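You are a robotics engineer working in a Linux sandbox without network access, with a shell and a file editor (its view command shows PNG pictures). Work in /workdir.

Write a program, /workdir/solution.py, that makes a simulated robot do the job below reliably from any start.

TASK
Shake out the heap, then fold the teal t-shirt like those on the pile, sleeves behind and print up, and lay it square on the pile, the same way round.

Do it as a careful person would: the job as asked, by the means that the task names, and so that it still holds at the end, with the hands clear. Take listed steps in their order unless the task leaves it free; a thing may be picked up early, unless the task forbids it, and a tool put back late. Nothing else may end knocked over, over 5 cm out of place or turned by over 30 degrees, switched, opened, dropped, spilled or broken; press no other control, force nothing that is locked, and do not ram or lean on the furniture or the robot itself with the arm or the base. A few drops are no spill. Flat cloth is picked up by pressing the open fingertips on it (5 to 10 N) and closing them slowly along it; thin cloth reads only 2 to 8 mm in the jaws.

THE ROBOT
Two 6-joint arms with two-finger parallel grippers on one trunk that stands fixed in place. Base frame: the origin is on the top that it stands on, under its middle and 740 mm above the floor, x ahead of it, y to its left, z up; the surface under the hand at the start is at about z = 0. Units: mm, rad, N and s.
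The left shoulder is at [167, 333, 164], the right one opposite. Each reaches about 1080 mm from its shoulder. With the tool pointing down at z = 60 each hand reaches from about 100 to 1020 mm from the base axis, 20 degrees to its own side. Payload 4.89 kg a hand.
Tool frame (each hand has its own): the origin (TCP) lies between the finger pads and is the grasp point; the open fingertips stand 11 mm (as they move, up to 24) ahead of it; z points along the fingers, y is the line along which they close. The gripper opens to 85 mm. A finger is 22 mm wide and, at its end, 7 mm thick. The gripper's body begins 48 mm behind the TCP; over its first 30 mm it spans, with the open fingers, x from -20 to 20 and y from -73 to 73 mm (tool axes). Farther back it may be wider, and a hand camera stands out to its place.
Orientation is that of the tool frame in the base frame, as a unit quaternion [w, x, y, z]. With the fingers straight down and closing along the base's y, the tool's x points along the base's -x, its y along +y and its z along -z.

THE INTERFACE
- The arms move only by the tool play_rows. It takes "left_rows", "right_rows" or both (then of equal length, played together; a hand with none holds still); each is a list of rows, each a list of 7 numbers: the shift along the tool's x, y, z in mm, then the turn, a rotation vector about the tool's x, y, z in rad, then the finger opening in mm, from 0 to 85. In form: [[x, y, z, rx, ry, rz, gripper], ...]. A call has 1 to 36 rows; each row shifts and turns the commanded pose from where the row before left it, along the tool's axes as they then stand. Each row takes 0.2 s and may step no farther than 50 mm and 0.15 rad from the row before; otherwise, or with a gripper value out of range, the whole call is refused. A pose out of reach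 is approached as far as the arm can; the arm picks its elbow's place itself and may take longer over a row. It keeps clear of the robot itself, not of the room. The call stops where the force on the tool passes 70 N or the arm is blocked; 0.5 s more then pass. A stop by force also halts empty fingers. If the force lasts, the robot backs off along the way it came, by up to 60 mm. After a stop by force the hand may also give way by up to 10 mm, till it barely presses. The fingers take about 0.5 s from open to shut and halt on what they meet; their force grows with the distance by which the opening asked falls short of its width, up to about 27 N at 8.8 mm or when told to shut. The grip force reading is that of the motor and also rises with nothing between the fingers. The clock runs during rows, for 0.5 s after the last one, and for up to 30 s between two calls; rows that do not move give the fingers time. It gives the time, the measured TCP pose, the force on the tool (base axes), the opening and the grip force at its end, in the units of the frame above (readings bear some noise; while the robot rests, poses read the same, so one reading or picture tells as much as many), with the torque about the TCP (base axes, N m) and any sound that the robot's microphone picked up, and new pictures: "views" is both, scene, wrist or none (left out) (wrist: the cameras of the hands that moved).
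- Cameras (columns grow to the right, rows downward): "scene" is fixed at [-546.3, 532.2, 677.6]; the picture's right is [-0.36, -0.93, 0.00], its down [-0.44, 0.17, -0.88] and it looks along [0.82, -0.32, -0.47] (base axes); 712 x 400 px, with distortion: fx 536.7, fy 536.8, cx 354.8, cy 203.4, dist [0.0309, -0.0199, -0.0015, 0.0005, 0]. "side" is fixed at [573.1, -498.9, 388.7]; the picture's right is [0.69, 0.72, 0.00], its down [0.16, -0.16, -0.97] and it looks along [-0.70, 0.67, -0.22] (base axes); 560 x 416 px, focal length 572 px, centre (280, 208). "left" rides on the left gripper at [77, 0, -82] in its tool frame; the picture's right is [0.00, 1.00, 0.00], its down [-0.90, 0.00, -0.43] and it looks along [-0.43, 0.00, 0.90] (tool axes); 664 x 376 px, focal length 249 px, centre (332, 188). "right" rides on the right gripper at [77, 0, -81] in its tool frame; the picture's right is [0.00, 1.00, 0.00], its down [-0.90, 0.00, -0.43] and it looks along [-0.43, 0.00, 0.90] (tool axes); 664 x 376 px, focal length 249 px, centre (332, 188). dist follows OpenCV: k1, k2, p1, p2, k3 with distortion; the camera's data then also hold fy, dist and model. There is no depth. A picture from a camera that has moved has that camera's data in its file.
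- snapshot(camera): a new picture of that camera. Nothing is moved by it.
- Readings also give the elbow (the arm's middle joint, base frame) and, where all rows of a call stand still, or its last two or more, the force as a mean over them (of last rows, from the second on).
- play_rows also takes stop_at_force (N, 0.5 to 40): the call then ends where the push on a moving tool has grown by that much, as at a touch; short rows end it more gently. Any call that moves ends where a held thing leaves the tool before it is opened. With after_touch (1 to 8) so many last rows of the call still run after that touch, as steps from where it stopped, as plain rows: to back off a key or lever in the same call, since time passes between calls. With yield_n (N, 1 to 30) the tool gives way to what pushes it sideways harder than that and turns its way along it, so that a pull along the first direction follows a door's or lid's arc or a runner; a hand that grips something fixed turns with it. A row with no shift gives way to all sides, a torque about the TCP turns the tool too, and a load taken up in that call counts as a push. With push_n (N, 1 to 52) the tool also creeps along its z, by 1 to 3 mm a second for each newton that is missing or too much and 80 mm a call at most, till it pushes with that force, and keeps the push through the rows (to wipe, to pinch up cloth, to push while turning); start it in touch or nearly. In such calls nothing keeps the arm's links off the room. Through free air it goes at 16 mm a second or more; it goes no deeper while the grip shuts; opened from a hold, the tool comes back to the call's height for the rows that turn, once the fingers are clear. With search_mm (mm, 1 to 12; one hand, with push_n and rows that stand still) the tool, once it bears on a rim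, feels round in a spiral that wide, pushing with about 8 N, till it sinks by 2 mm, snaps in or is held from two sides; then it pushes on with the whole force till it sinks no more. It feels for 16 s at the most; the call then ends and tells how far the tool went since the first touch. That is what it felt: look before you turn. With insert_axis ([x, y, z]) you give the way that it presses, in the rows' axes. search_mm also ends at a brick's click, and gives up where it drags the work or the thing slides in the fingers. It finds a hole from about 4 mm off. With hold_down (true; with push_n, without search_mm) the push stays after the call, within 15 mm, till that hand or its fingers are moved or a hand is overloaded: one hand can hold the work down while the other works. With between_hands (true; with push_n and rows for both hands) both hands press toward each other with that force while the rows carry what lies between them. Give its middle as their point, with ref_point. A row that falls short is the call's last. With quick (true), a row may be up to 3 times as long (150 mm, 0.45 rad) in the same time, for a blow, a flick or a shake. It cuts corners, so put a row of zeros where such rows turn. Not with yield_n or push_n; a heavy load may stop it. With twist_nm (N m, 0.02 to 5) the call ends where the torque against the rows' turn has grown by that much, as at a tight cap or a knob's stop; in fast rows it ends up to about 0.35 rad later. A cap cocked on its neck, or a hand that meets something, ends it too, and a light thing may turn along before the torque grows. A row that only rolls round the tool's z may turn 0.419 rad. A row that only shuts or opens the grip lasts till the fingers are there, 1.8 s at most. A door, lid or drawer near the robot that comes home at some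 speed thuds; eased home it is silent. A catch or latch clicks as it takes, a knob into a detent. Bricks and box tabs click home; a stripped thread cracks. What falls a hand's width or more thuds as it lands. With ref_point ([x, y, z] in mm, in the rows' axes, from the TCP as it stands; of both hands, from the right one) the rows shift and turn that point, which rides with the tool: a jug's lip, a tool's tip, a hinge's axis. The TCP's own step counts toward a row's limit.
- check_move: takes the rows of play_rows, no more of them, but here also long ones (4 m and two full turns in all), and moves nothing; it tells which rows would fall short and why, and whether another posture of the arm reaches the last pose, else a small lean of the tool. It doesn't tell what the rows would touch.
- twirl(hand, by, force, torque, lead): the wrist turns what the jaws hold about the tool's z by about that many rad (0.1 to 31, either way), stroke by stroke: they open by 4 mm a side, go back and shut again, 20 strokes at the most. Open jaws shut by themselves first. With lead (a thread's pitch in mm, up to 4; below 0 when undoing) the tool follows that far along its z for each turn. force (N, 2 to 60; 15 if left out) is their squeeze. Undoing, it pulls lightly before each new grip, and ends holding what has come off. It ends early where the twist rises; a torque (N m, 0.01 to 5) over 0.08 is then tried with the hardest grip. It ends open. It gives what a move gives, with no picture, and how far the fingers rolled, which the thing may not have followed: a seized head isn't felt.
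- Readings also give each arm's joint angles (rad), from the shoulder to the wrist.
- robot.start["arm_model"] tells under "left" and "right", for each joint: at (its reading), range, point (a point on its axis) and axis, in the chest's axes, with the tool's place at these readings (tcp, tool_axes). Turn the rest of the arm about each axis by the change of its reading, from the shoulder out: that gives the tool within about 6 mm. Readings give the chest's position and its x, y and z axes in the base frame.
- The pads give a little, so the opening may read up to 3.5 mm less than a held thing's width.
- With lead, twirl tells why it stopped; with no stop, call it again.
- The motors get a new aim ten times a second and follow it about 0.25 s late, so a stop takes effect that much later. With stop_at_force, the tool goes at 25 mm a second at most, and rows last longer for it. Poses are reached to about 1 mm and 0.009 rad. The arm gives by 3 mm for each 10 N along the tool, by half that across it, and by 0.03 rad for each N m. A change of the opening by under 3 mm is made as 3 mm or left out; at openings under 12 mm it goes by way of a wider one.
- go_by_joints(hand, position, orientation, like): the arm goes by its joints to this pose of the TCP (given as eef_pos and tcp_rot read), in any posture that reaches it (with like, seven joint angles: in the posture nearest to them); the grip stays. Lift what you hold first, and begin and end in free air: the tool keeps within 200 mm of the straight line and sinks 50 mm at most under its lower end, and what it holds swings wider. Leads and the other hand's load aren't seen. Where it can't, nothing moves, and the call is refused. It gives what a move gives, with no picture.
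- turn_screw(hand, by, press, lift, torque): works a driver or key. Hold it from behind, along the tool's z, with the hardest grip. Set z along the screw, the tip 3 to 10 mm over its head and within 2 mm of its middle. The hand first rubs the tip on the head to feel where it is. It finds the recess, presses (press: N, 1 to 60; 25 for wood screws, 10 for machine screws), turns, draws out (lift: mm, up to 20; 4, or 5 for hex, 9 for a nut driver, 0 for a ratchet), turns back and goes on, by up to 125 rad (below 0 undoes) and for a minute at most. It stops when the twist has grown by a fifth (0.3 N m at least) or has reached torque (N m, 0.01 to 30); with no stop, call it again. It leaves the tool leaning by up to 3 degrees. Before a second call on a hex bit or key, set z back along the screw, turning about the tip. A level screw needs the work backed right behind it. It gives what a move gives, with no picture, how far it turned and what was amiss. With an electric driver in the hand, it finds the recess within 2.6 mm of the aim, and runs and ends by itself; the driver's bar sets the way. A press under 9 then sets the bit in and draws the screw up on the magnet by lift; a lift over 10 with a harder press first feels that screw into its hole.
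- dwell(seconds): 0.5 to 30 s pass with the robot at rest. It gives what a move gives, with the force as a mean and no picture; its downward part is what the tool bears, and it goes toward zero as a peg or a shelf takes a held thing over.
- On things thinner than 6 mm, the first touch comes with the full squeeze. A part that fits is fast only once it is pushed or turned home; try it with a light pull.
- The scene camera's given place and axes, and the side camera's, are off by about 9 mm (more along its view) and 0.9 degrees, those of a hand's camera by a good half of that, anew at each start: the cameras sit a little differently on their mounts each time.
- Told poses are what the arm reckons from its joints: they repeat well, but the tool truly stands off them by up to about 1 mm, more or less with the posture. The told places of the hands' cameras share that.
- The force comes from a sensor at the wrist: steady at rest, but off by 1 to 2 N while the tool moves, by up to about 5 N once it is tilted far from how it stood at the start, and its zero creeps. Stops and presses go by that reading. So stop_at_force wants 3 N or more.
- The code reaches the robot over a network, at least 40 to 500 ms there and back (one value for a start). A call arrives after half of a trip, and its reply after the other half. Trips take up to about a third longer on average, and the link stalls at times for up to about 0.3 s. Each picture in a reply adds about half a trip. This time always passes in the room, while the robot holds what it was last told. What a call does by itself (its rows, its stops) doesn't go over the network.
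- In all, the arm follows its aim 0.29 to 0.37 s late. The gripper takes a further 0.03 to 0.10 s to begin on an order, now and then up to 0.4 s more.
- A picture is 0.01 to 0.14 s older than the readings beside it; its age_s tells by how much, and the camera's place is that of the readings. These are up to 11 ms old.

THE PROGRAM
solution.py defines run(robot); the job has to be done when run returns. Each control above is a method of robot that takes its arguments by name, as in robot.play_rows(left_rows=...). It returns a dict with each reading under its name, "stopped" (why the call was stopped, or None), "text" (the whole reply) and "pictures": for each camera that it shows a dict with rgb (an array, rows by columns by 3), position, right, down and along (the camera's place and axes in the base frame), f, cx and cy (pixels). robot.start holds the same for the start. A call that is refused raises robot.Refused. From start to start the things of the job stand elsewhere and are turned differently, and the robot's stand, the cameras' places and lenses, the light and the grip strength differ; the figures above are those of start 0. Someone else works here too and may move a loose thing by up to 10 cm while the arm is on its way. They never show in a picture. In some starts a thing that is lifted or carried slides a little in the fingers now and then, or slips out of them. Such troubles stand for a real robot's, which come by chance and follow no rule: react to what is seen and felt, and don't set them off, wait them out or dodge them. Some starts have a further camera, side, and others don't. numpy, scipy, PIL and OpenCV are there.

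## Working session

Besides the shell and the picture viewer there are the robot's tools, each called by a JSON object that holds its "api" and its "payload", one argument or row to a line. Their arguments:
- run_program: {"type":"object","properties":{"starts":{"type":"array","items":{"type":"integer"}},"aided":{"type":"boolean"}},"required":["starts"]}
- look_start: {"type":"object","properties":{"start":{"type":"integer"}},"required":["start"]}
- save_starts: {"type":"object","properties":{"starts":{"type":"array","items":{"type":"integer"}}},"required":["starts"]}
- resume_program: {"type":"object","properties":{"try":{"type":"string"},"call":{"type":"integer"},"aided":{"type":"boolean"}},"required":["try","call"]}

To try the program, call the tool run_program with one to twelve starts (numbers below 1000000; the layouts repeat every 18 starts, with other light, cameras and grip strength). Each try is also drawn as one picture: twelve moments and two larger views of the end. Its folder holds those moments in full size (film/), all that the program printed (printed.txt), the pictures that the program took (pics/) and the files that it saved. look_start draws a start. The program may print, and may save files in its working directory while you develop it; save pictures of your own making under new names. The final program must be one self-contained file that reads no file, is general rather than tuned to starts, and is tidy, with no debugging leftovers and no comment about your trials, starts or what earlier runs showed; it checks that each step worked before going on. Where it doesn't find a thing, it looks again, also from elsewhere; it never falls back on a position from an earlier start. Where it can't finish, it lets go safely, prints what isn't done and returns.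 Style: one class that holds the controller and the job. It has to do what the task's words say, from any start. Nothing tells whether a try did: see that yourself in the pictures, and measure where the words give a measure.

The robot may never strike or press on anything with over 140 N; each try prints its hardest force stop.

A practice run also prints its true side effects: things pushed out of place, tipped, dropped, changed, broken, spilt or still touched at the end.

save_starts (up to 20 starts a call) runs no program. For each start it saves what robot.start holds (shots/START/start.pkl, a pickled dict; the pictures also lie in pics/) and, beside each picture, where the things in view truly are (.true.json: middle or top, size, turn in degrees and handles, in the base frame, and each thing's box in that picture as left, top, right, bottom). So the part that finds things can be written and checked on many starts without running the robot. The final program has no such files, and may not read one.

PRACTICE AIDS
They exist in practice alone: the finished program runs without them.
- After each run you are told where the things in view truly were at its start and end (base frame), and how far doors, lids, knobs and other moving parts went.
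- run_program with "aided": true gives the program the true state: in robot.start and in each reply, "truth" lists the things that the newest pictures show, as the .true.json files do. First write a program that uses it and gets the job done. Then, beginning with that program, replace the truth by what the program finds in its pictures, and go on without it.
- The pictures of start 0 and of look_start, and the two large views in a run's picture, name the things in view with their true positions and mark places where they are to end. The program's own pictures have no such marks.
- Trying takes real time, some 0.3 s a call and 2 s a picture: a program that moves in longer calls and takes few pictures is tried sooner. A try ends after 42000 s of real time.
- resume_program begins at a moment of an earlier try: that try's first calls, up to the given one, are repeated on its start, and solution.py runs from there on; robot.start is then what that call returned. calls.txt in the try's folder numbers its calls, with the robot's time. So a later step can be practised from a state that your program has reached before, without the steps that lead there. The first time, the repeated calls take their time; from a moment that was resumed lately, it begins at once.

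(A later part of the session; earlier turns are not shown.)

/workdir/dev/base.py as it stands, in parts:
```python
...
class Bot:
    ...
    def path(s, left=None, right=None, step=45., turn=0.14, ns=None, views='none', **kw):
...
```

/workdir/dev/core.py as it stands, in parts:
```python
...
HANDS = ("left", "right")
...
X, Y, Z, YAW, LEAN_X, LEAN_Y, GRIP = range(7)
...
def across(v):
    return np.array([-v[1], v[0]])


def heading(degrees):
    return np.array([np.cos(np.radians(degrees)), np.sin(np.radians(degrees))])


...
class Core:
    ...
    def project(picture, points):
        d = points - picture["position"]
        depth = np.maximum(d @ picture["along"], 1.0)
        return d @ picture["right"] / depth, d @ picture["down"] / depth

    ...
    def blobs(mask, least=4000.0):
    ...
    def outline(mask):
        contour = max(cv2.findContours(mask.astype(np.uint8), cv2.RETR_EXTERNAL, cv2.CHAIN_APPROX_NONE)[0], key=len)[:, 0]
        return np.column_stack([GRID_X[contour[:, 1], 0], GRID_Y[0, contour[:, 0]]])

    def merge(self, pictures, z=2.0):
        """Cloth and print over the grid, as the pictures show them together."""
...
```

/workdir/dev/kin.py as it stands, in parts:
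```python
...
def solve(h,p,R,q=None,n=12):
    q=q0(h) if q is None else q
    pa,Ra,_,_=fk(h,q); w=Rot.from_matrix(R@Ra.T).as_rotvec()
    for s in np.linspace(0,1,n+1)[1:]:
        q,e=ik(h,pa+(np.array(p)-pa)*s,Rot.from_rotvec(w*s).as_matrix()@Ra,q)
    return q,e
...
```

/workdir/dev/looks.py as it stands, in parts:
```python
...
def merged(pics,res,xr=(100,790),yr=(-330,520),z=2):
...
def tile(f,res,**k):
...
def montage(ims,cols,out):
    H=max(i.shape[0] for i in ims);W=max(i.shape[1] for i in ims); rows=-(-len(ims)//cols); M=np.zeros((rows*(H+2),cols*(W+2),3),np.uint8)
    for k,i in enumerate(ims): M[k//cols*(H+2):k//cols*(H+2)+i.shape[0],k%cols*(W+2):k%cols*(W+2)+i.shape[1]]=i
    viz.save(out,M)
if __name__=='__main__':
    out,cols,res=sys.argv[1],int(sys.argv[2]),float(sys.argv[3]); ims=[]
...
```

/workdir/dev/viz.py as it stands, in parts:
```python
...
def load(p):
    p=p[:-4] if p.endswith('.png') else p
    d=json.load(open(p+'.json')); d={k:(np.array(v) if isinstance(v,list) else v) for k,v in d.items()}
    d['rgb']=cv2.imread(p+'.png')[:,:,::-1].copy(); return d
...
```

View /workdir/tmp/a.png

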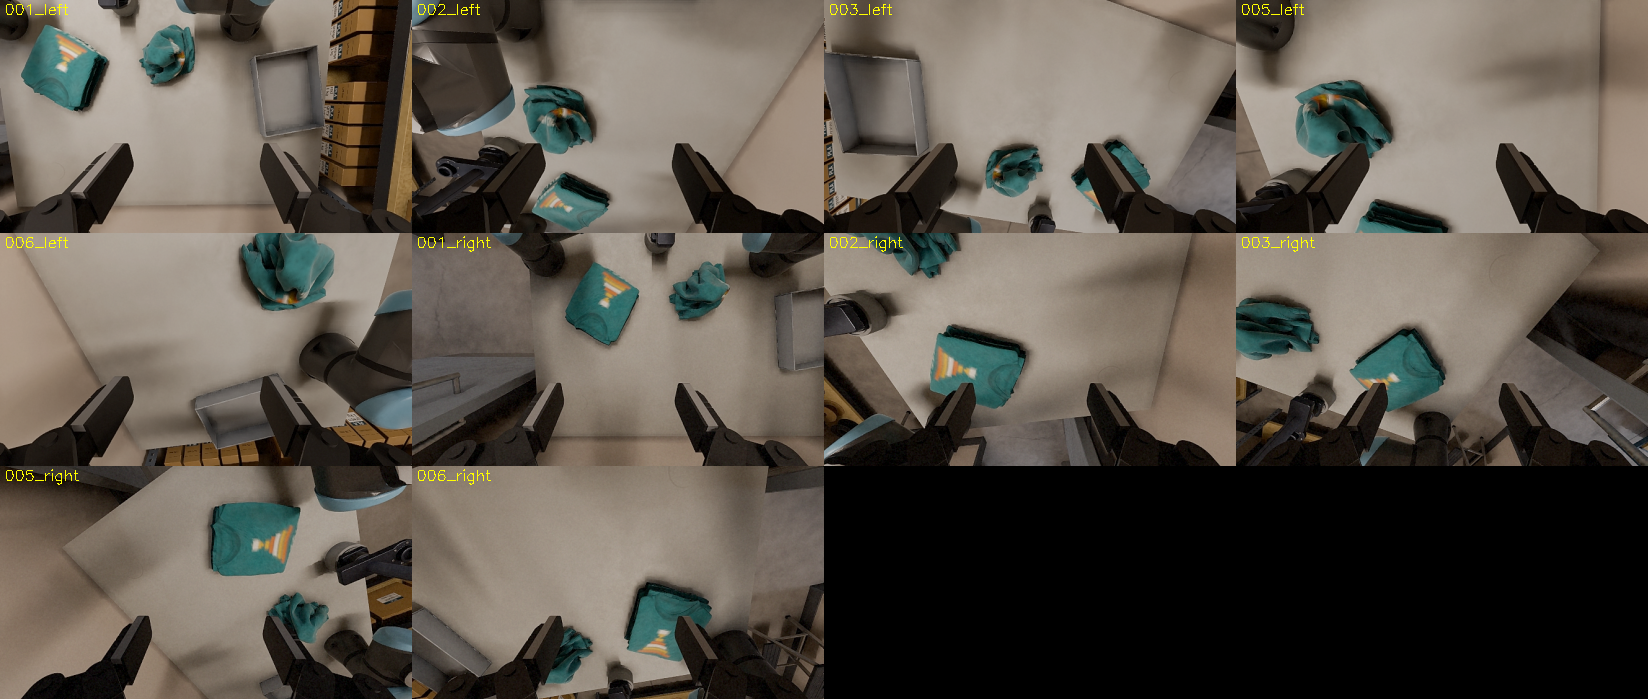

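View /workdir/tmp/b.png

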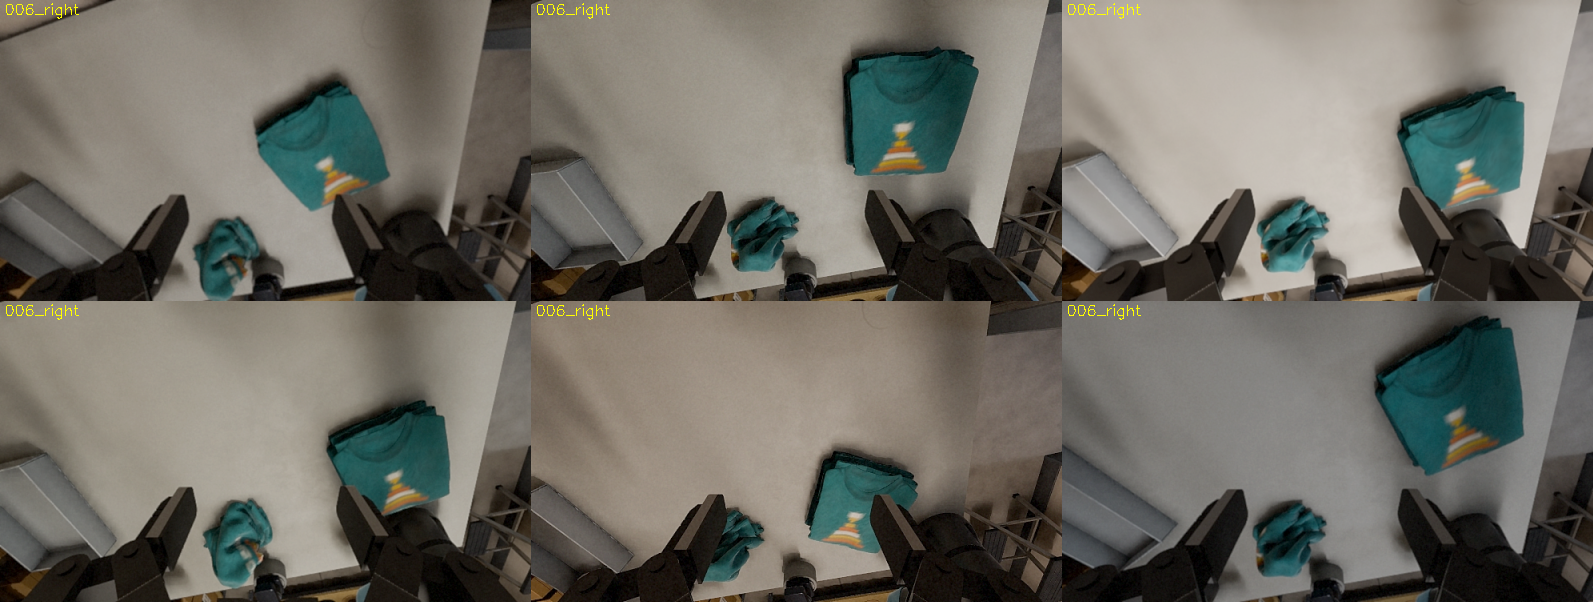

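```bash
cd /workdir; cat > tmp/cal.py <<'E'
import sys,pickle,itertools,time,numpy as np,cv2
from scipy.spatial.transform import Rotation
from scipy.optimize import least_squares
sys.path.insert(0,'dev')
from core import *
def axes(p): return np.column_stack([p['right'],p['down'],p['along']])
def feats(p):
    g=cv2.cvtColor(p['rgb'],cv2.COLOR_RGB2GRAY).astype('f4'); g=np.sqrt(g/np.percentile(g,97)).clip(0,1)*255
    H,W=g.shape; v,u=np.mgrid[:H,:W]; u=(u+.5-p['cx'])/p['f']; v=(v+.5-p['cy'])/p['f']
    m=(v<0.1)|((np.abs(u)<0.25)&(v<0.6))
    k,d=cv2.SIFT_create(0,4,0.012,12,1.4,True).detectAndCompute(g.astype('u1'),m.astype('u1'))
    pt=np.array([q.pt for q in k]); d=np.sqrt(d/d.sum(1,keepdims=True))
    ray=np.column_stack([(pt[:,0]+.5-p['cx'])/p['f'],(pt[:,1]+.5-p['cy'])/p['f'],np.ones(len(pt))])
    return ray/np.linalg.norm(ray,axis=1,keepdims=True),d,np.array([q.size for q in k])
def skew(oa,ra,ob,rb):
    n=np.cross(ra,rb); s=np.linalg.norm(n,axis=-1); b=ob-oa
    ta=(np.cross(b,rb)*n).sum(-1)/s**2; tb=(np.cross(b,ra)*n).sum(-1)/s**2
    return (b*n).sum(-1)/s/np.hypot(ta,tb),ta,tb,s
def calibrate(shots,verbose=False):
    F=[feats(p) for h,p in shots]; M=[]
    O=np.array([p['position'] for h,p in shots],float); A=np.array([axes(p) for h,p in shots]); K=np.array([HANDS.index(h) for h,p in shots])
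    for i,j in itertools.combinations(range(len(shots)),2):
        ra,rb=F[i][0]@A[i].T,F[j][0]@A[j].T
        e,ta,tb,s=skew(O[i],ra[:,None],O[j],rb[None])
        z=O[i][2]+ta*ra[:,None,2]; 
        size=F[i][2][:,None]*ta/(F[j][2][None]*tb)
        ok=(np.abs(e)<0.04)&(ta>100)&(tb>100)&(ta<1100)&(tb<1100)&(z>-40)&(s>0.15)&(size>0.65)&(size<1.54)
        D=np.where(ok,np.sqrt(np.maximum(2-2*F[i][1]@F[j][1].T,0)),2)
        a=np.arange(len(D)); b=D.argmin(1); two=np.partition(D,1,axis=1)
        keep=(D.argmin(0)[b]==a)&(two[:,0]<0.42)&(two[:,0]<0.8*two[:,1])
        M+=[(i,j,*F[i][0][p],*F[j][0][q],np.hypot(F[i][2][p],F[j][2][q])) for p,q in zip(a[keep],b[keep])]
    M=np.array(M); I,J=M[:,0].astype(int),M[:,1].astype(int); w=1/np.hypot(0.0012,0.00018*M[:,8])
    def res(x):
        x=x.reshape(2,6); R=A@Rotation.from_rotvec(x[:,3:]*0.008).as_matrix()[K]; o=O+np.einsum('nij,nj->ni',A,x[K,:3]*4)
        return skew(o[I],np.einsum('nij,nj->ni',R[I],M[:,2:5]),o[J],np.einsum('nij,nj->ni',R[J],M[:,5:8]))[0]*w
    x=np.zeros(12)
    for c in (12,5,2,1.3):
        for it in range(3):
            W=1/(1+(res(x)/c/1.5)**2)
            s=least_squares(lambda x:np.r_[res(x)*W,x],x,max_nfev=5); x=s.x
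    r=res(x); cov=np.linalg.inv(s.jac.T@s.jac)
    if verbose: print(' n',len(M),'inl',(abs(r)<2).sum(),'med',np.median(abs(r)).round(2),'sd',(np.sqrt(np.diag(cov))*np.tile([4,4,4,.46,.46,.46],2)).round(2))
    return x.reshape(2,6)*[4,4,4,.008,.008,.008]
def fix(p,x):
    q=dict(p); A=axes(p); R=A@Rotation.from_rotvec(x[3:]).as_matrix(); q['position']=p['position']+A@x[:3]; q['right'],q['down'],q['along']=R.T; return q
if __name__=='__main__':
  out={}
  for s in (0,2,8,9,14,15):
    V=pickle.load(open(f'runs/010_start{s}/look01.pkl','rb'))['views']
    for sel in ((0,1,2,3,4,5),(0,1,2,4),(0,2,3,5)):
        t=time.time(); x=calibrate([(h,V[k][h]) for k in sel for h in HANDS],True); print(s,sel,(x*[1,1,1,57.3,57.3,57.3]).round(1).ravel(),round(time.time()-t,1))
        out.setdefault(s,x)
  pickle.dump(out,open('tmp/cal.pkl','wb'))
E
python3 tmp/cal.py 2>&1 | grep -v Warn | cut -c1-200
```

```text
 n 1161 inl 710 med 1.18 sd [0.39 0.51 0.61 0.05 0.03 0.02 0.3  0.55 0.53 0.05 0.04 0.03]
0 (0, 1, 2, 3, 4, 5) [ 0.1  1.7 -6.4  0.2  0.3  0.3  4.7 -1.9 -0.8 -0.2 -0.1 -0. ] 4.7
 n 528 inl 327 med 1.23 sd [0.41 0.81 0.94 0.08 0.04 0.03 0.5  0.76 0.86 0.07 0.06 0.04]
0 (0, 1, 2, 4) [-1.7  0.4 -6.5  0.   0.4  0.3  4.9 -1.4 -1.6 -0.1 -0.1  0.1] 2.1
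 n 557 inl 343 med 1.07 sd [0.38 0.73 0.87 0.07 0.03 0.03 0.58 0.91 0.67 0.09 0.06 0.04]
0 (0, 2, 3, 5) [ 1.4  3.8 -5.9  0.4  0.2  0.3  4.9 -1.1 -0.  -0.1 -0.1 -0.1] 2.6
 n 1131 inl 671 med 1.26 sd [0.23 0.57 0.63 0.05 0.03 0.02 0.32 0.54 0.53 0.05 0.04 0.03]
2 (0, 1, 2, 3, 4, 5) [  0.2   3.   -9.6   0.2  -0.6  -0.3   0.2   3.2 -15.   -0.3   0.2   0.4] 5.8
 n 486 inl 273 med 1.45 sd [0.46 0.99 0.95 0.09 0.05 0.03 0.64 0.73 0.93 0.07 0.07 0.05]
2 (0, 1, 2, 4) [  1.   -2.9  -5.5  -0.3  -0.6  -0.3  -0.9  -0.1 -10.8  -0.6   0.3   0.3] 2.6
 n 595 inl 375 med 1.08 sd [0.59 0.93 1.05 0.1  0.05 0.03 0.49 1.03 0.65 0.1  0.05 0.04]
2 (0, 2, 3, 5) [  0.3   1.5  -8.    0.1  -0.6  -0.3   0.6   3.5 -14.8  -0.3   0.1   0.4] 3.0
 n 1062 inl 692 med 0.99 sd [0.31 0.58 0.59 0.06 0.03 0.02 0.29 0.52 0.47 0.05 0.03 0.03]
8 (0, 1, 2, 3, 4, 5) [ 6.1 -1.7 -4.   0.2 -0.1  0.4  0.8  0.5 -0.5 -0.1  0.3  0.4] 3.8
 n 439 inl 273 med 1.12 sd [0.47 0.98 1.   0.09 0.04 0.04 0.5  0.75 0.93 0.07 0.05 0.04]
8 (0, 1, 2, 4) [ 3.   6.3 -5.7  1.1  0.2  0.2 -0.5 -1.6  1.4 -0.3  0.5  0.2] 1.9
 n 617 inl 446 med 0.75 sd [0.39 0.78 0.86 0.08 0.04 0.03 0.4  0.83 0.57 0.08 0.04 0.04]
8 (0, 2, 3, 5) [ 6.  -2.1 -5.   0.1 -0.1  0.4  0.8  0.5 -0.9 -0.1  0.3  0.4] 2.2
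 n 919 inl 568 med 1.12 sd [0.43 0.88 0.66 0.08 0.04 0.03 0.33 0.51 0.51 0.05 0.04 0.03]
9 (0, 1, 2, 3, 4, 5) [ -3.4  -4.9 -13.4  -0.1  -0.   -0.    0.5   1.5  -4.2  -0.5  -0.    0.3] 3.8
 n 382 inl 233 med 1.19 sd [0.67 1.23 1.21 0.11 0.06 0.05 0.64 0.82 1.08 0.07 0.07 0.06]
9 (0, 1, 2, 4) [ -3.2  -6.7 -11.4  -0.2  -0.    0.    0.6   1.6  -2.6  -0.4  -0.    0.4] 1.7
 n 505 inl 324 med 0.93 sd [0.66 1.5  1.04 0.14 0.06 0.04 0.52 0.85 0.62 0.08 0.05 0.05]
9 (0, 2, 3, 5) [ -3.9  -6.4 -14.4  -0.2  -0.   -0.    0.5   3.9  -4.2  -0.3  -0.    0.3] 2.2
 n 614 inl 353 med 1.43 sd [0.72 0.57 0.81 0.05 0.08 0.04 0.52 0.75 0.67 0.07 0.06 0.05]
14 (0, 1, 2, 3, 4, 5) [ 6.1  4.6  9.5 -0.1  0.2 -0.1 -0.7  3.9 -3.7  0.2  0.2 -0.3] 3.9
 n 228 inl 124 med 1.57 sd [0.81 1.26 1.4  0.11 0.1  0.08 0.68 1.15 1.38 0.11 0.08 0.07]
14 (0, 1, 2, 4) [ 1.5  1.6 13.5 -0.5  0.7  0.5  1.8  2.1 -3.8  0.1 -0.1  0. ] 1.7
 n 358 inl 220 med 1.34 sd [1.02 0.78 1.15 0.08 0.12 0.05 0.95 0.83 0.83 0.08 0.1  0.06]
14 (0, 2, 3, 5) [ 8.   2.9  9.7 -0.4 -0.1 -0.1 -1.1  6.2 -2.7  0.3  0.2 -0.1] 2.3
 n 1166 inl 635 med 1.65 sd [0.31 0.57 0.57 0.05 0.03 0.02 0.3  0.5  0.53 0.05 0.03 0.03]
15 (0, 1, 2, 3, 4, 5) [-0.8  4.6 -5.5 -0.2  0.6  0.1  3.5  2.   2.8  0.3  0.3  0.2] 6.4
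 n 480 inl 258 med 1.7 sd [0.4  0.88 0.94 0.08 0.04 0.03 0.52 0.7  0.88 0.07 0.06 0.05]
15 (0, 1, 2, 4) [-1.5  5.6 -4.9 -0.1  0.7  0.2  2.7  2.1  3.7  0.4  0.4  0.2] 2.9
 n 606 inl 351 med 1.4 sd [0.47 0.96 0.87 0.1  0.04 0.03 0.46 0.87 0.71 0.08 0.05 0.04]
15 (0, 2, 3, 5) [-1.3  3.9 -7.2 -0.3  0.6  0.2  4.5  2.2  2.6  0.3  0.2  0.3] 3.7
```

```bash
cd /workdir; cat > tmp/cal2.py <<'E'
import sys; sys.path.insert(0,'tmp')
from cal import *
import glob
C=Core.__new__(Core)
def sharp_corner(mask,q):
    rim=C.outline(mask); d=np.linalg.norm(rim-q,axis=1); i=d.argmin()
    if d[i]>25: return None
    rim=np.roll(rim,len(rim)//2-i,0); n=len(rim)//2; L=[]
    for seg in (rim[n-50:n-12],rim[n+12:n+50]):
        c=seg.mean(0); u=np.linalg.svd(seg-c)[2]; 
        if np.abs((seg-c)@u[1]).max()>2.2: return None
        L.append((c,u[1]))
    if abs(L[0][1]@L[1][1])>0.2: return None
    return np.linalg.solve([L[0][1],L[1][1]],[L[0][1]@L[0][0],L[1][1]@L[1][0]])
def evaluate(X):
  allerr=[]
  for s in (0,2,8,9):
    E={0:[],1:[]}; E0={0:[],1:[]}
    for f in sorted(glob.glob(f'runs/009_start{s}/look*.pkl')):
        d=pickle.load(open(f,'rb')); t=[t for t in d['truth'] if t['name']=='teal t-shirt'][0]
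        for k,p in enumerate(d['pics']):
            for EE,pp in ((E0,p),(E,fix(p,X[s][k]))):
                m=C.blobs(C.merge([pp])[0]&~d['pile'])[0]
                for c in t['own_corners'][:2]:
                    if c[2]<3:
                        q=sharp_corner(m,np.array(c[:2]))
                        if q is not None: EE[k].append(q-c[:2])
    for k in (0,1): print(s,k,'raw',np.round(E0[k]).astype(int).tolist(),'cal',np.round(E[k]).astype(int).tolist()); allerr+=E[k]
  print('rms',np.sqrt(np.mean(np.square(allerr))))
if __name__=='__main__': evaluate(pickle.load(open('tmp/cal.pkl','rb')))
E
python3 tmp/cal2.py 2>&1 | cut -c1-220
```

```text
0 0 raw [[-1, -2]] cal [[-19, -31], [-3, -3]]
0 1 raw [[-22, -26], [-3, -3]] cal [[-22, -22], [-2, 1]]
2 0 raw [] cal []
2 1 raw [] cal []
8 0 raw [[5, -8]] cal [[1, -1]]
8 1 raw [[-16, -17]] cal [[-16, -12]]
9 0 raw [[-2, 2]] cal [[-10, -1]]
9 1 raw [[-15, -4]] cal [[-9, 0]]
rms 13.36070957181711
```

```bash
cd /workdir; cat > tmp/cal3.py <<'E'
import sys; sys.path.insert(0,'tmp')
from cal import *
import glob, looks
from scipy.spatial import cKDTree
C=Core.__new__(Core)
def evaluate(X,show=False):
  ims=[]; tot=[]
  for s,ks in ((0,(2,5)),(2,(3,4)),(8,(3,6)),(9,(2,3))):
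    for k in ks:
        d=pickle.load(open(f'runs/009_start{s}/look{k:02d}.pkl','rb')); t=[t for t in d['truth'] if t['name']=='teal t-shirt'][0]
        P=[fix(p,x) for p,x in zip(d['pics'],X[s])]; R=[]
        for PP in (d['pics'],P):
            O=[C.outline(C.blobs(C.merge([p])[0]&~d['pile'])[0]) for p in PP]; R.append(cKDTree(O[0]).query(O[1])[0].mean())
        tot.append(R)
        if show:
            im,px=looks.merged(P,1.3,xr=(190,750),yr=(-230,400)); im=im.copy()
            for c in t['own_corners']+[t['neck']]: cv2.circle(im,px(c),2,(255,0,0),1)
            ims.append(im)
  print(np.round(tot,1).T,np.mean(tot,0))
  if show: looks.montage(ims,4,'tmp/a.png')
if __name__=='__main__': evaluate(pickle.load(open('tmp/cal.pkl','rb')),True)
E
python3 tmp/cal3.py 2>&1 | cut -c1-220
```

```text
[[12.2 11.6 11.2 10.7 10.2  8.7 10.1 14. ]
 [11.9 10.9  5.6  7.6  8.4  7.3  6.2  9.9]] [11.08720972  8.47041293]
```

View /workdir/tmp/a.png

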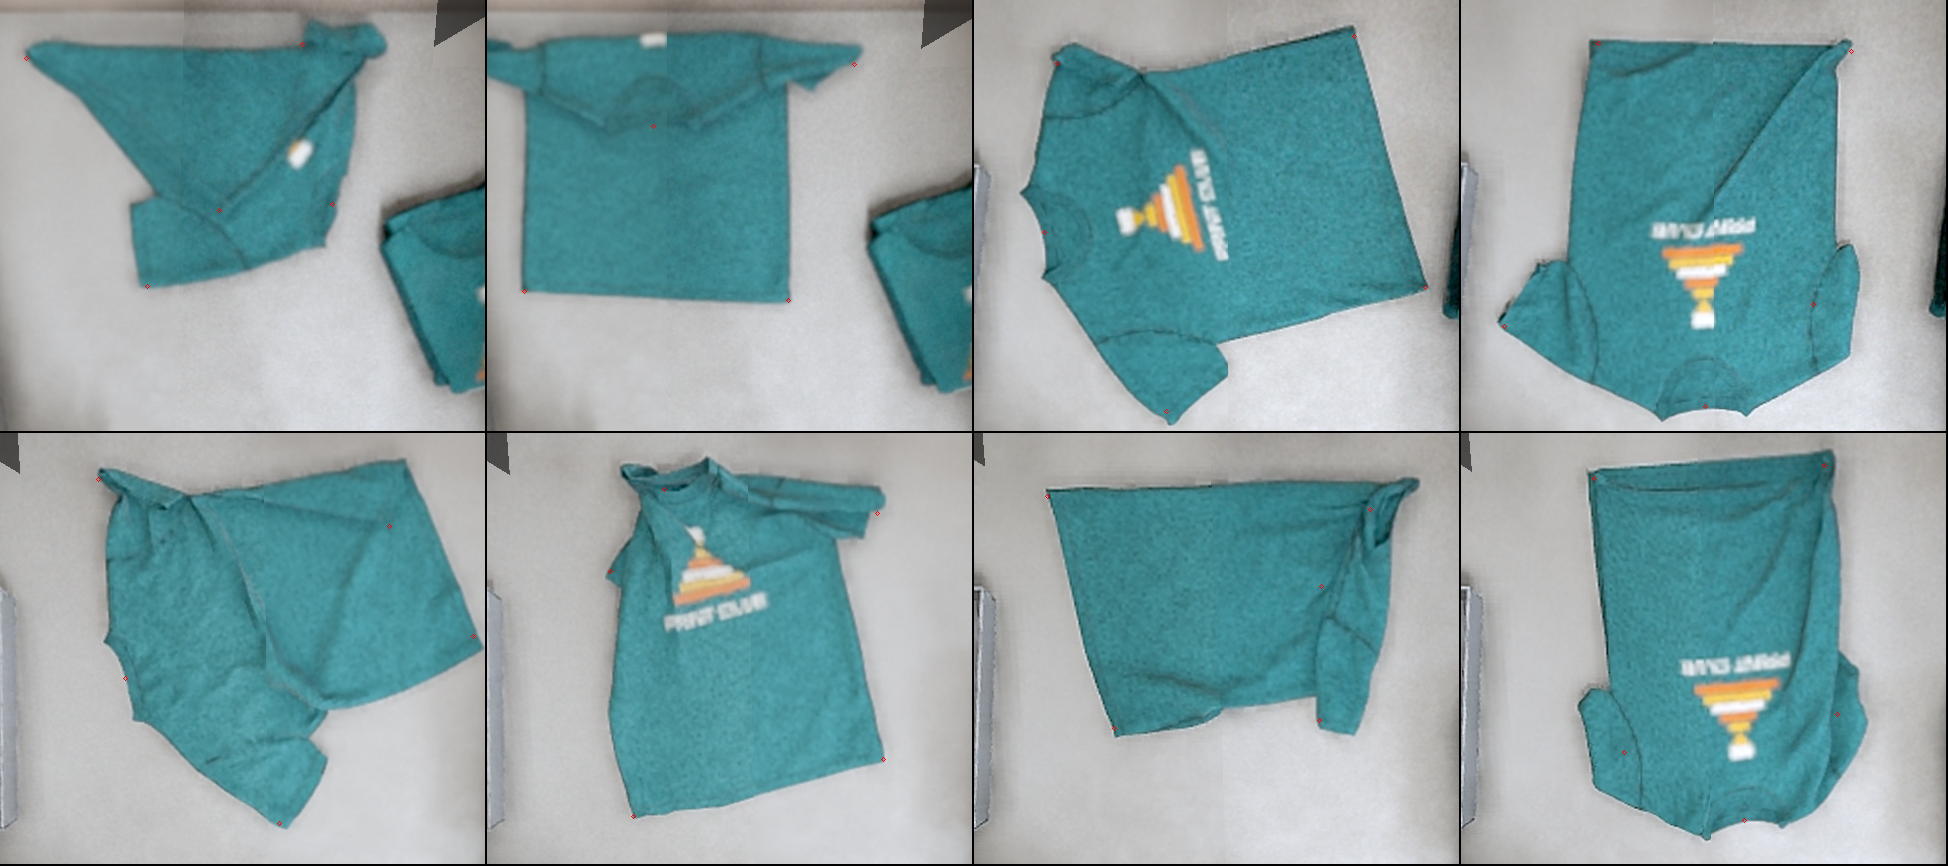

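```bash
cd /workdir; cat > tmp/p1.py <<'E'
import sys; sys.path.insert(0,'tmp')
from cal import *
import looks
X=pickle.load(open('tmp/cal.pkl','rb'))
T={0:(381,-218,-70),2:(429,-318,-101),14:(246,-202,-119),15:(449,-352,-74)}
ims=[]
for k in (0,3):
  for s,(x,y,a) in T.items():
    V=pickle.load(open(f'runs/010_start{s}/look01.pkl','rb'))['views']
    im,px=looks.merged([fix(V[k]['right'],X[s][1])],0.9,xr=(x-175,x+175),yr=(y-175,y+175),z=62); im=im.copy()
    u=heading(a+90); v=across(u)
    for i in (-1,1):
        for j in (-1,1): cv2.circle(im,px(np.array([x,y])+i*122*u+j*107.5*v),2,(255,0,0),1)
    ims.append(im)
looks.montage(ims,4,'tmp/a.png')
ims=[]
for s in (0,2,8,9,14,15):
    V=pickle.load(open(f'runs/010_start{s}/look01.pkl','rb'))['views']
    ims.append(looks.merged([fix(V[0][h],X[s][i]) for i,h in enumerate(HANDS)],2.8,xr=(0,900),yr=(-700,850),z=0)[0])
looks.montage(ims,3,'tmp/b.png')
E
python3 tmp/p1.py
```

```text
(no output)
```

View /workdir/tmp/a.png

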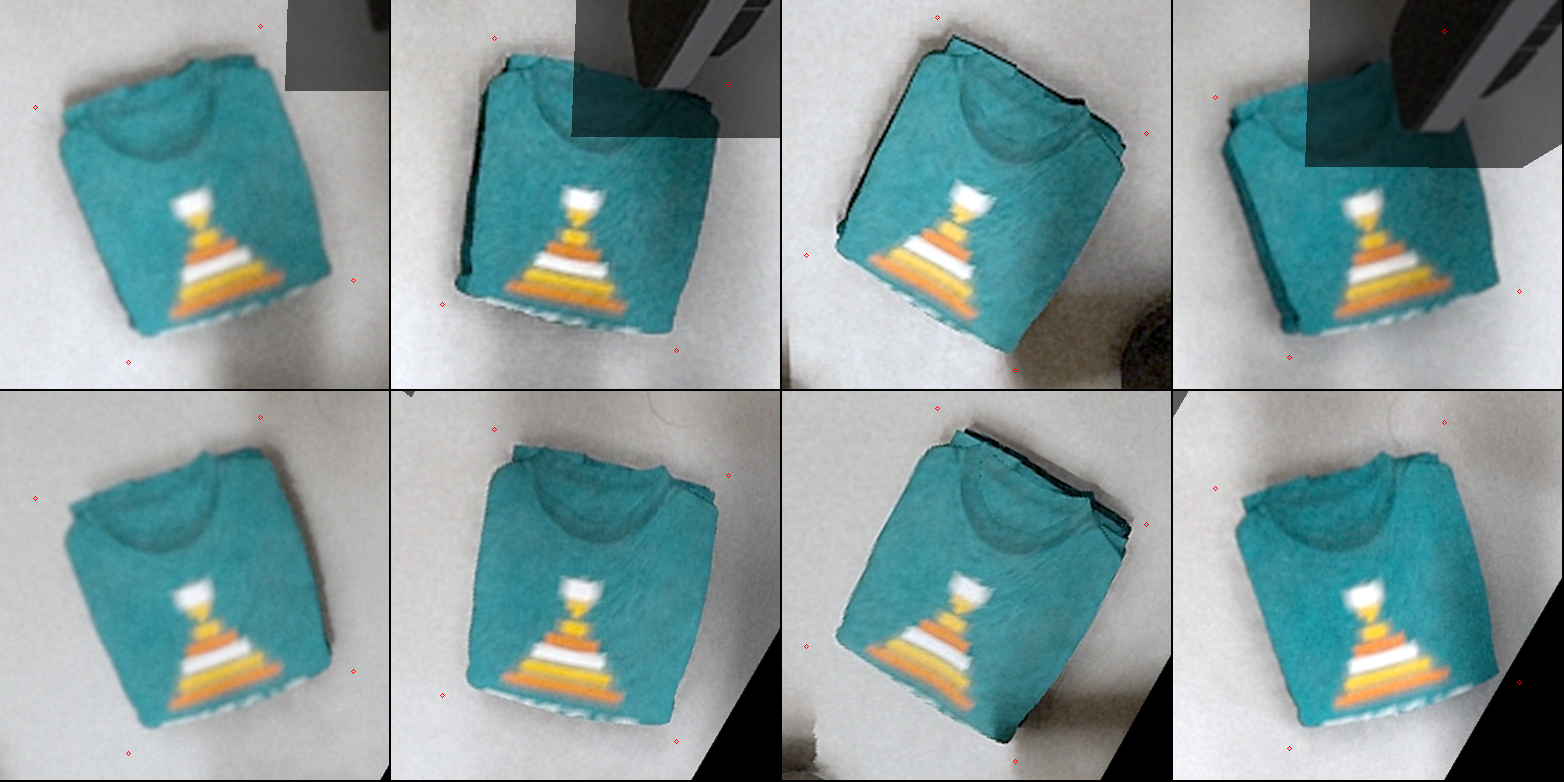

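View /workdir/tmp/b.png

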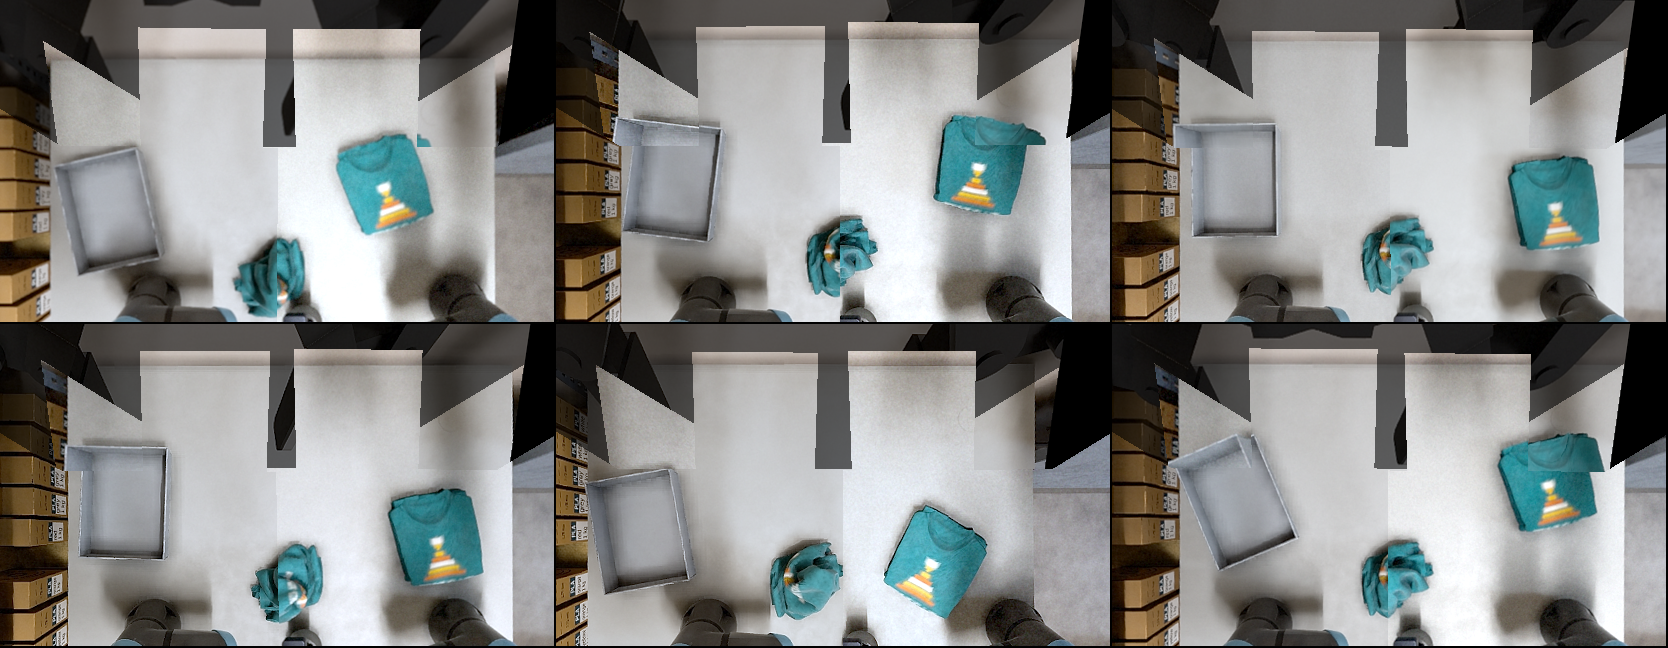

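```bash
cd /workdir
cat > dev/a_arm.py <<'E'
"""Shakes out a heaped t-shirt, folds it and lays it on the pile of folded ones.

A hand's pose is [x, y, z, yaw, lean x, lean y, opening]: the place of the shut fingertips (mm), the turn
about the vertical and the way the fingers point off straight down (degrees), and the finger opening (mm).
Pictures are spread over a grid on the table, on which all things are found.
"""
import itertools
from types import SimpleNamespace

import cv2
import numpy as np
from scipy.optimize import least_squares
from scipy.spatial.transform import Rotation

HANDS = ("left", "right")
SIDE = {"left": 1.0, "right": -1.0}
X, Y, Z, YAW, LEAN_X, LEAN_Y, GRIP = range(7)
LEAN, TURNS = slice(LEAN_X, GRIP), slice(YAW, GRIP)
TIP = 24.0
CELL = 2.0
GRID_X, GRID_Y = np.meshgrid(np.arange(0, 860, CELL), np.arange(-640, 780, CELL), indexing="ij")
SHIRT_WIDTH, SHIRT_LENGTH, NECK_WIDTH = 345.0, 482.0, 112.0


def unit(v):
    v = np.asarray(v, float)
    return v / max(np.linalg.norm(v), 1e-9)


def across(v):
    return np.array([-v[1], v[0]])


def heading(degrees):
    return np.array([np.cos(np.radians(degrees)), np.sin(np.radians(degrees))])


def bearing(v):
    return np.degrees(np.arctan2(v[1], v[0]))


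def wrap(angle, near=0.0, period=360.0):
    return (angle - near + period / 2) % period - period / 2 + near


def apart(a, b):
    return np.linalg.norm(np.asarray(a)[..., :2] - np.asarray(b)[..., :2], axis=-1)


class Trouble(Exception):
    """A step did not come out as planned."""


class ShirtFolder:
    def __init__(self, robot):
        self.robot = robot
        self.state = robot.start
        self.base = {h: np.array([60.0, 420.0 * SIDE[h]]) for h in HANDS}
        self.grip = {h: min(85.0, self.width(h)) for h in HANDS}
        self.random = np.random.default_rng(0)
        self.mount = {h: np.zeros(6) for h in HANDS}
        self.wall, self.shelf = 700.0, 690.0
        self.clutter = np.zeros(GRID_X.shape, bool)
        self.free = np.full(GRID_X.shape, 999.0)
        self.pile = None
        self.middle = 60.0
        self.held = []
        self.print_up = False

    # ------------------------------------------------------------------ the arms' model

    @staticmethod
    def rotations(poses):
        poses = np.atleast_2d(poses)
        zero = np.zeros(len(poses))
        lean = Rotation.from_rotvec(np.radians(np.column_stack([poses[:, LEAN_Y], -poses[:, LEAN_X], zero])))
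        spin = Rotation.from_rotvec(np.radians(np.column_stack([zero, zero, poses[:, YAW]])))
        return lean.inv().as_matrix() @ spin.as_matrix() @ np.diag([-1.0, 1.0, -1.0])

    @staticmethod
    def retreat(opening):
        """How far the open fingertips stand behind the shut ones."""
        return 57.0 * (1 - np.sqrt(1 - (max(opening / 2 - 5, 0) / 57.0) ** 2))

    def width(self, hand):
        return self.state[hand + "_grip_width"]

    def force(self, hand):
        return np.array(self.state[hand + "_ft_force"], float)
E
python3 - <<'E'
import sys; sys.path.insert(0,'/workdir/dev')
from core import *
print(Core.rotations(np.array([0,0,0,0,20,0,0.]))[0][:,2], Core.rotations(np.array([0,0,0,0,0,20,0.]))[0][:,2])
import pickle
d=pickle.load(open('/workdir/shots/1/start.pkl','rb')); m=d['arm_model']['left']; print(type(m), m.keys() if hasattr(m,'keys') else m); print({k:(np.round(v,1).tolist() if not isinstance(v,(dict,str)) and not isinstance(v[0],dict) else v[:2]) for k,v in m.items()})
print(d['pictures']['left'].keys())
E
grep -n "lean" runs/009_start4/log.txt | head -3; sed -n 1,30p runs/009_start4/log.txt | cut -c1-200
```

```text
[ 0.34202014  0.         -0.93969262] [ 0.          0.34202014 -0.93969262]
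<class 'dict'> dict_keys(['at', 'range', 'point', 'axis', 'slides', 'tcp', 'tool_axes'])
#1 t=1.5 w=1  l:[380,280,490,0,-20,0] F[0.0,0.8,0.9] g85.2 r:[380,-150,490,0,-20,0] F[0.6,1.0,-0.6] g85.2
   T [[257.0, 35.0, 2.0], [181.0, 17.0, 1.0], [159.0, 138.0, 1.0], [237.0, -33.0, 3.0]] [85.0, 93.0, 2.0] 0.2 128.0
yc 66.5
#2 t=3.8 w=8  l:[266,-15,19,-32,-1,0] F[0.7,0.1,0.3] g45.2 r:[420,-340,380,0,0,0] F[-0.3,0.1,-0.4] g85.2
   T [[257.0, 35.0, 2.0], [181.0, 17.0, 1.0], [159.0, 138.0, 1.0], [237.0, -33.0, 2.0]] [85.0, 93.0, 2.0] 0.2 128.0
#3 t=5.6 w=42 stopped in row 5 (left hand): the force on the tool changed by as much l:[268,-16,4,-32,0,0] F[0.1,0.1,3.3] g45.2 r:[420,-339,380,0,0,0] F[-0.2,0.1,0.0] g85.2
   T [[257.0, 35.0, 2.0], [182.0, 17.0, 2.0], [159.0, 138.0, 1.0], [237.0, -33.0, 1.0]] [84.0, 92.0, 2.0] 0.2 127.0
#4 t=8.2 w=111  l:[270,-17,6,-32,0,0] F[-1.1,0.8,8.5] g7.6 r:[420,-339,380,0,0,0] F[-0.3,0.3,-0.2] g85.2
   T [[257.0, 35.0, 2.0], [183.0, 17.0, 2.0], [159.0, 138.0, 1.0], [246.0, -20.0, 1.0]] [82.0, 88.0, 2.0] 0.2 125.0
#5 t=10.7 w=175  l:[429,-64,567,41,20,-20] F[0.5,-0.2,-1.6] g7.2 r:[420,-339,380,0,0,0] F[-0.1,0.1,0.0] g85.2
   T [[463.0, -119.0, 345.0], [448.0, -15.0, 194.0], [411.0, -69.0, 175.0], [429.0, -74.0, 542.0]] [430.0, -106.0, 342.0] 0.1 582.0
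#6 t=12.3 w=211  l:[430,-64,571,42,20,-20] F[0.7,-0.6,-1.8] g7.2 r:[420,-339,380,0,0,0] F[-0.6,-0.1,0.5] g85.2
   T [[426.0, -98.0, 339.0], [414.0, 4.0, 196.0], [402.0, -56.0, 172.0], [429.0, -74.0, 544.0]] [387.0, -121.0, 342.0] 0.1 586.0
#7 t=15.7 w=294  l:[527,297,25,41,0,0] F[0.1,-0.5,0.5] g7.2 r:[420,-340,380,0,0,0] F[-0.5,-0.6,0.4] g85.2
   T [[509.0, 75.0, 27.0], [486.0, 36.0, 2.0], [476.0, -46.0, 2.0], [512.0, 264.0, 11.0]] [441.0, 72.0, 44.0] 0.2 66.0
#8 t=17.1 w=326  l:[528,298,55,41,0,0] F[0.0,0.1,-0.3] g45.2 r:[420,-340,379,0,0,0] F[-0.6,-0.6,0.4] g85.2
   T [[509.0, 73.0, 26.0], [486.0, 36.0, 2.0], [476.0, -46.0, 2.0], [515.0, 261.0, 14.0]] [440.0, 70.0, 42.0] 0.2 64.0
#9 t=18.8 w=331  l:[450,208,489,0,-8,0] F[-0.5,-0.1,0.2] g85.2 r:[451,-73,490,0,-9,0] F[-0.4,-0.8,-0.2] g85.2
   T [[509.0, 73.0, 26.0], [486.0, 36.0, 2.0], [476.0, -46.0, 2.0], [515.0, 261.0, 14.0]] [440.0, 70.0, 42.0] 0.2 64.0
dump 1
grasp [531.5, 308.6, 0.0, 52.0, 0.0, 0.0, 38.0] [484.5, -29.9, 0.0, -55.8, 0.0, -0.0, 38.0]
#10 t=20.8 w=338  l:[525,307,18,52,-1,0] F[0.2,0.1,0.8] g38.0 r:[481,-27,20,-56,0,0] F[0.1,0.1,-0.2] g38.0
   T [[509.0, 73.0, 26.0], [486.0, 36.0, 2.0], [476.0, -46.0, 2.0], [515.0, 261.0, 14.0]] [440.0, 70.0, 42.0] 0.2 64.0
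#11 t=22.8 w=372 stopped in row 5 (left hand): the force on the tool changed by as much l:[531,309,1,52,0,0] F[0.3,0.1,2.0] g38.4 r:[484,-29,0,-56,0,0] F[-0.3,-0.4,1.7] g38.0
   T [[509.0, 73.0, 26.0], [486.0, 36.0, 1.0], [478.0, -43.0, 1.0], [516.0, 261.0, 13.0]] [441.0, 70.0, 43.0] 0.2 64.0
#12 t=25.3 w=433  l:[532,309,1,52,0,0] F[1.1,-1.3,7.9] g4.8 r:[485,-30,2,-56,0,0] F[-1.7,-0.1,7.6] g4.0
   T [[511.0, 73.0, 25.0], [486.0, 36.0, 1.0], [488.0, -36.0, 0.0], [513.0, 263.0, 12.0]] [448.0, 69.0, 48.0] 0.2 63.0
#13 t=27.7 w=490  l:[431,235,507,84,0,0] F[0.2,0.2,-0.7] g4.8 r:[430,-102,507,-82,0,-1] F[-0.2,0.1,-0.4] g4.0
   T [[448.0, 224.0, 263.0], [428.0, 24.0, 162.0], [430.0, -109.0, 506.0], [434.0, 200.0, 485.0]] [454.0, 18.0, 434.0] 0.2 533.0
#14 t=31.6 w=577 stopped in row 9 (left hand): the force on the tool changed by as much l:[432,304,506,84,0,0] F[0.1,-1.8,-0.7] g4.8 r:[429,-171,507,-82,0,0] F[0.0,1.8,-0.9] g4.0Traceback (most recent call last):
  File "<stdin>", line 5, in <module>
    return _wrapfunc(a, 'round', decimals=decimals, out=out)
    return _wrapit(obj, method, *args, **kwds)
    result = getattr(arr, method)(*args, **kwds)
numpy._core._exceptions._UFuncOutputCastingError: Cannot cast ufunc 'multiply' output from dtype('float64') to dtype('bool') with casting rule 'same_kind'
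```

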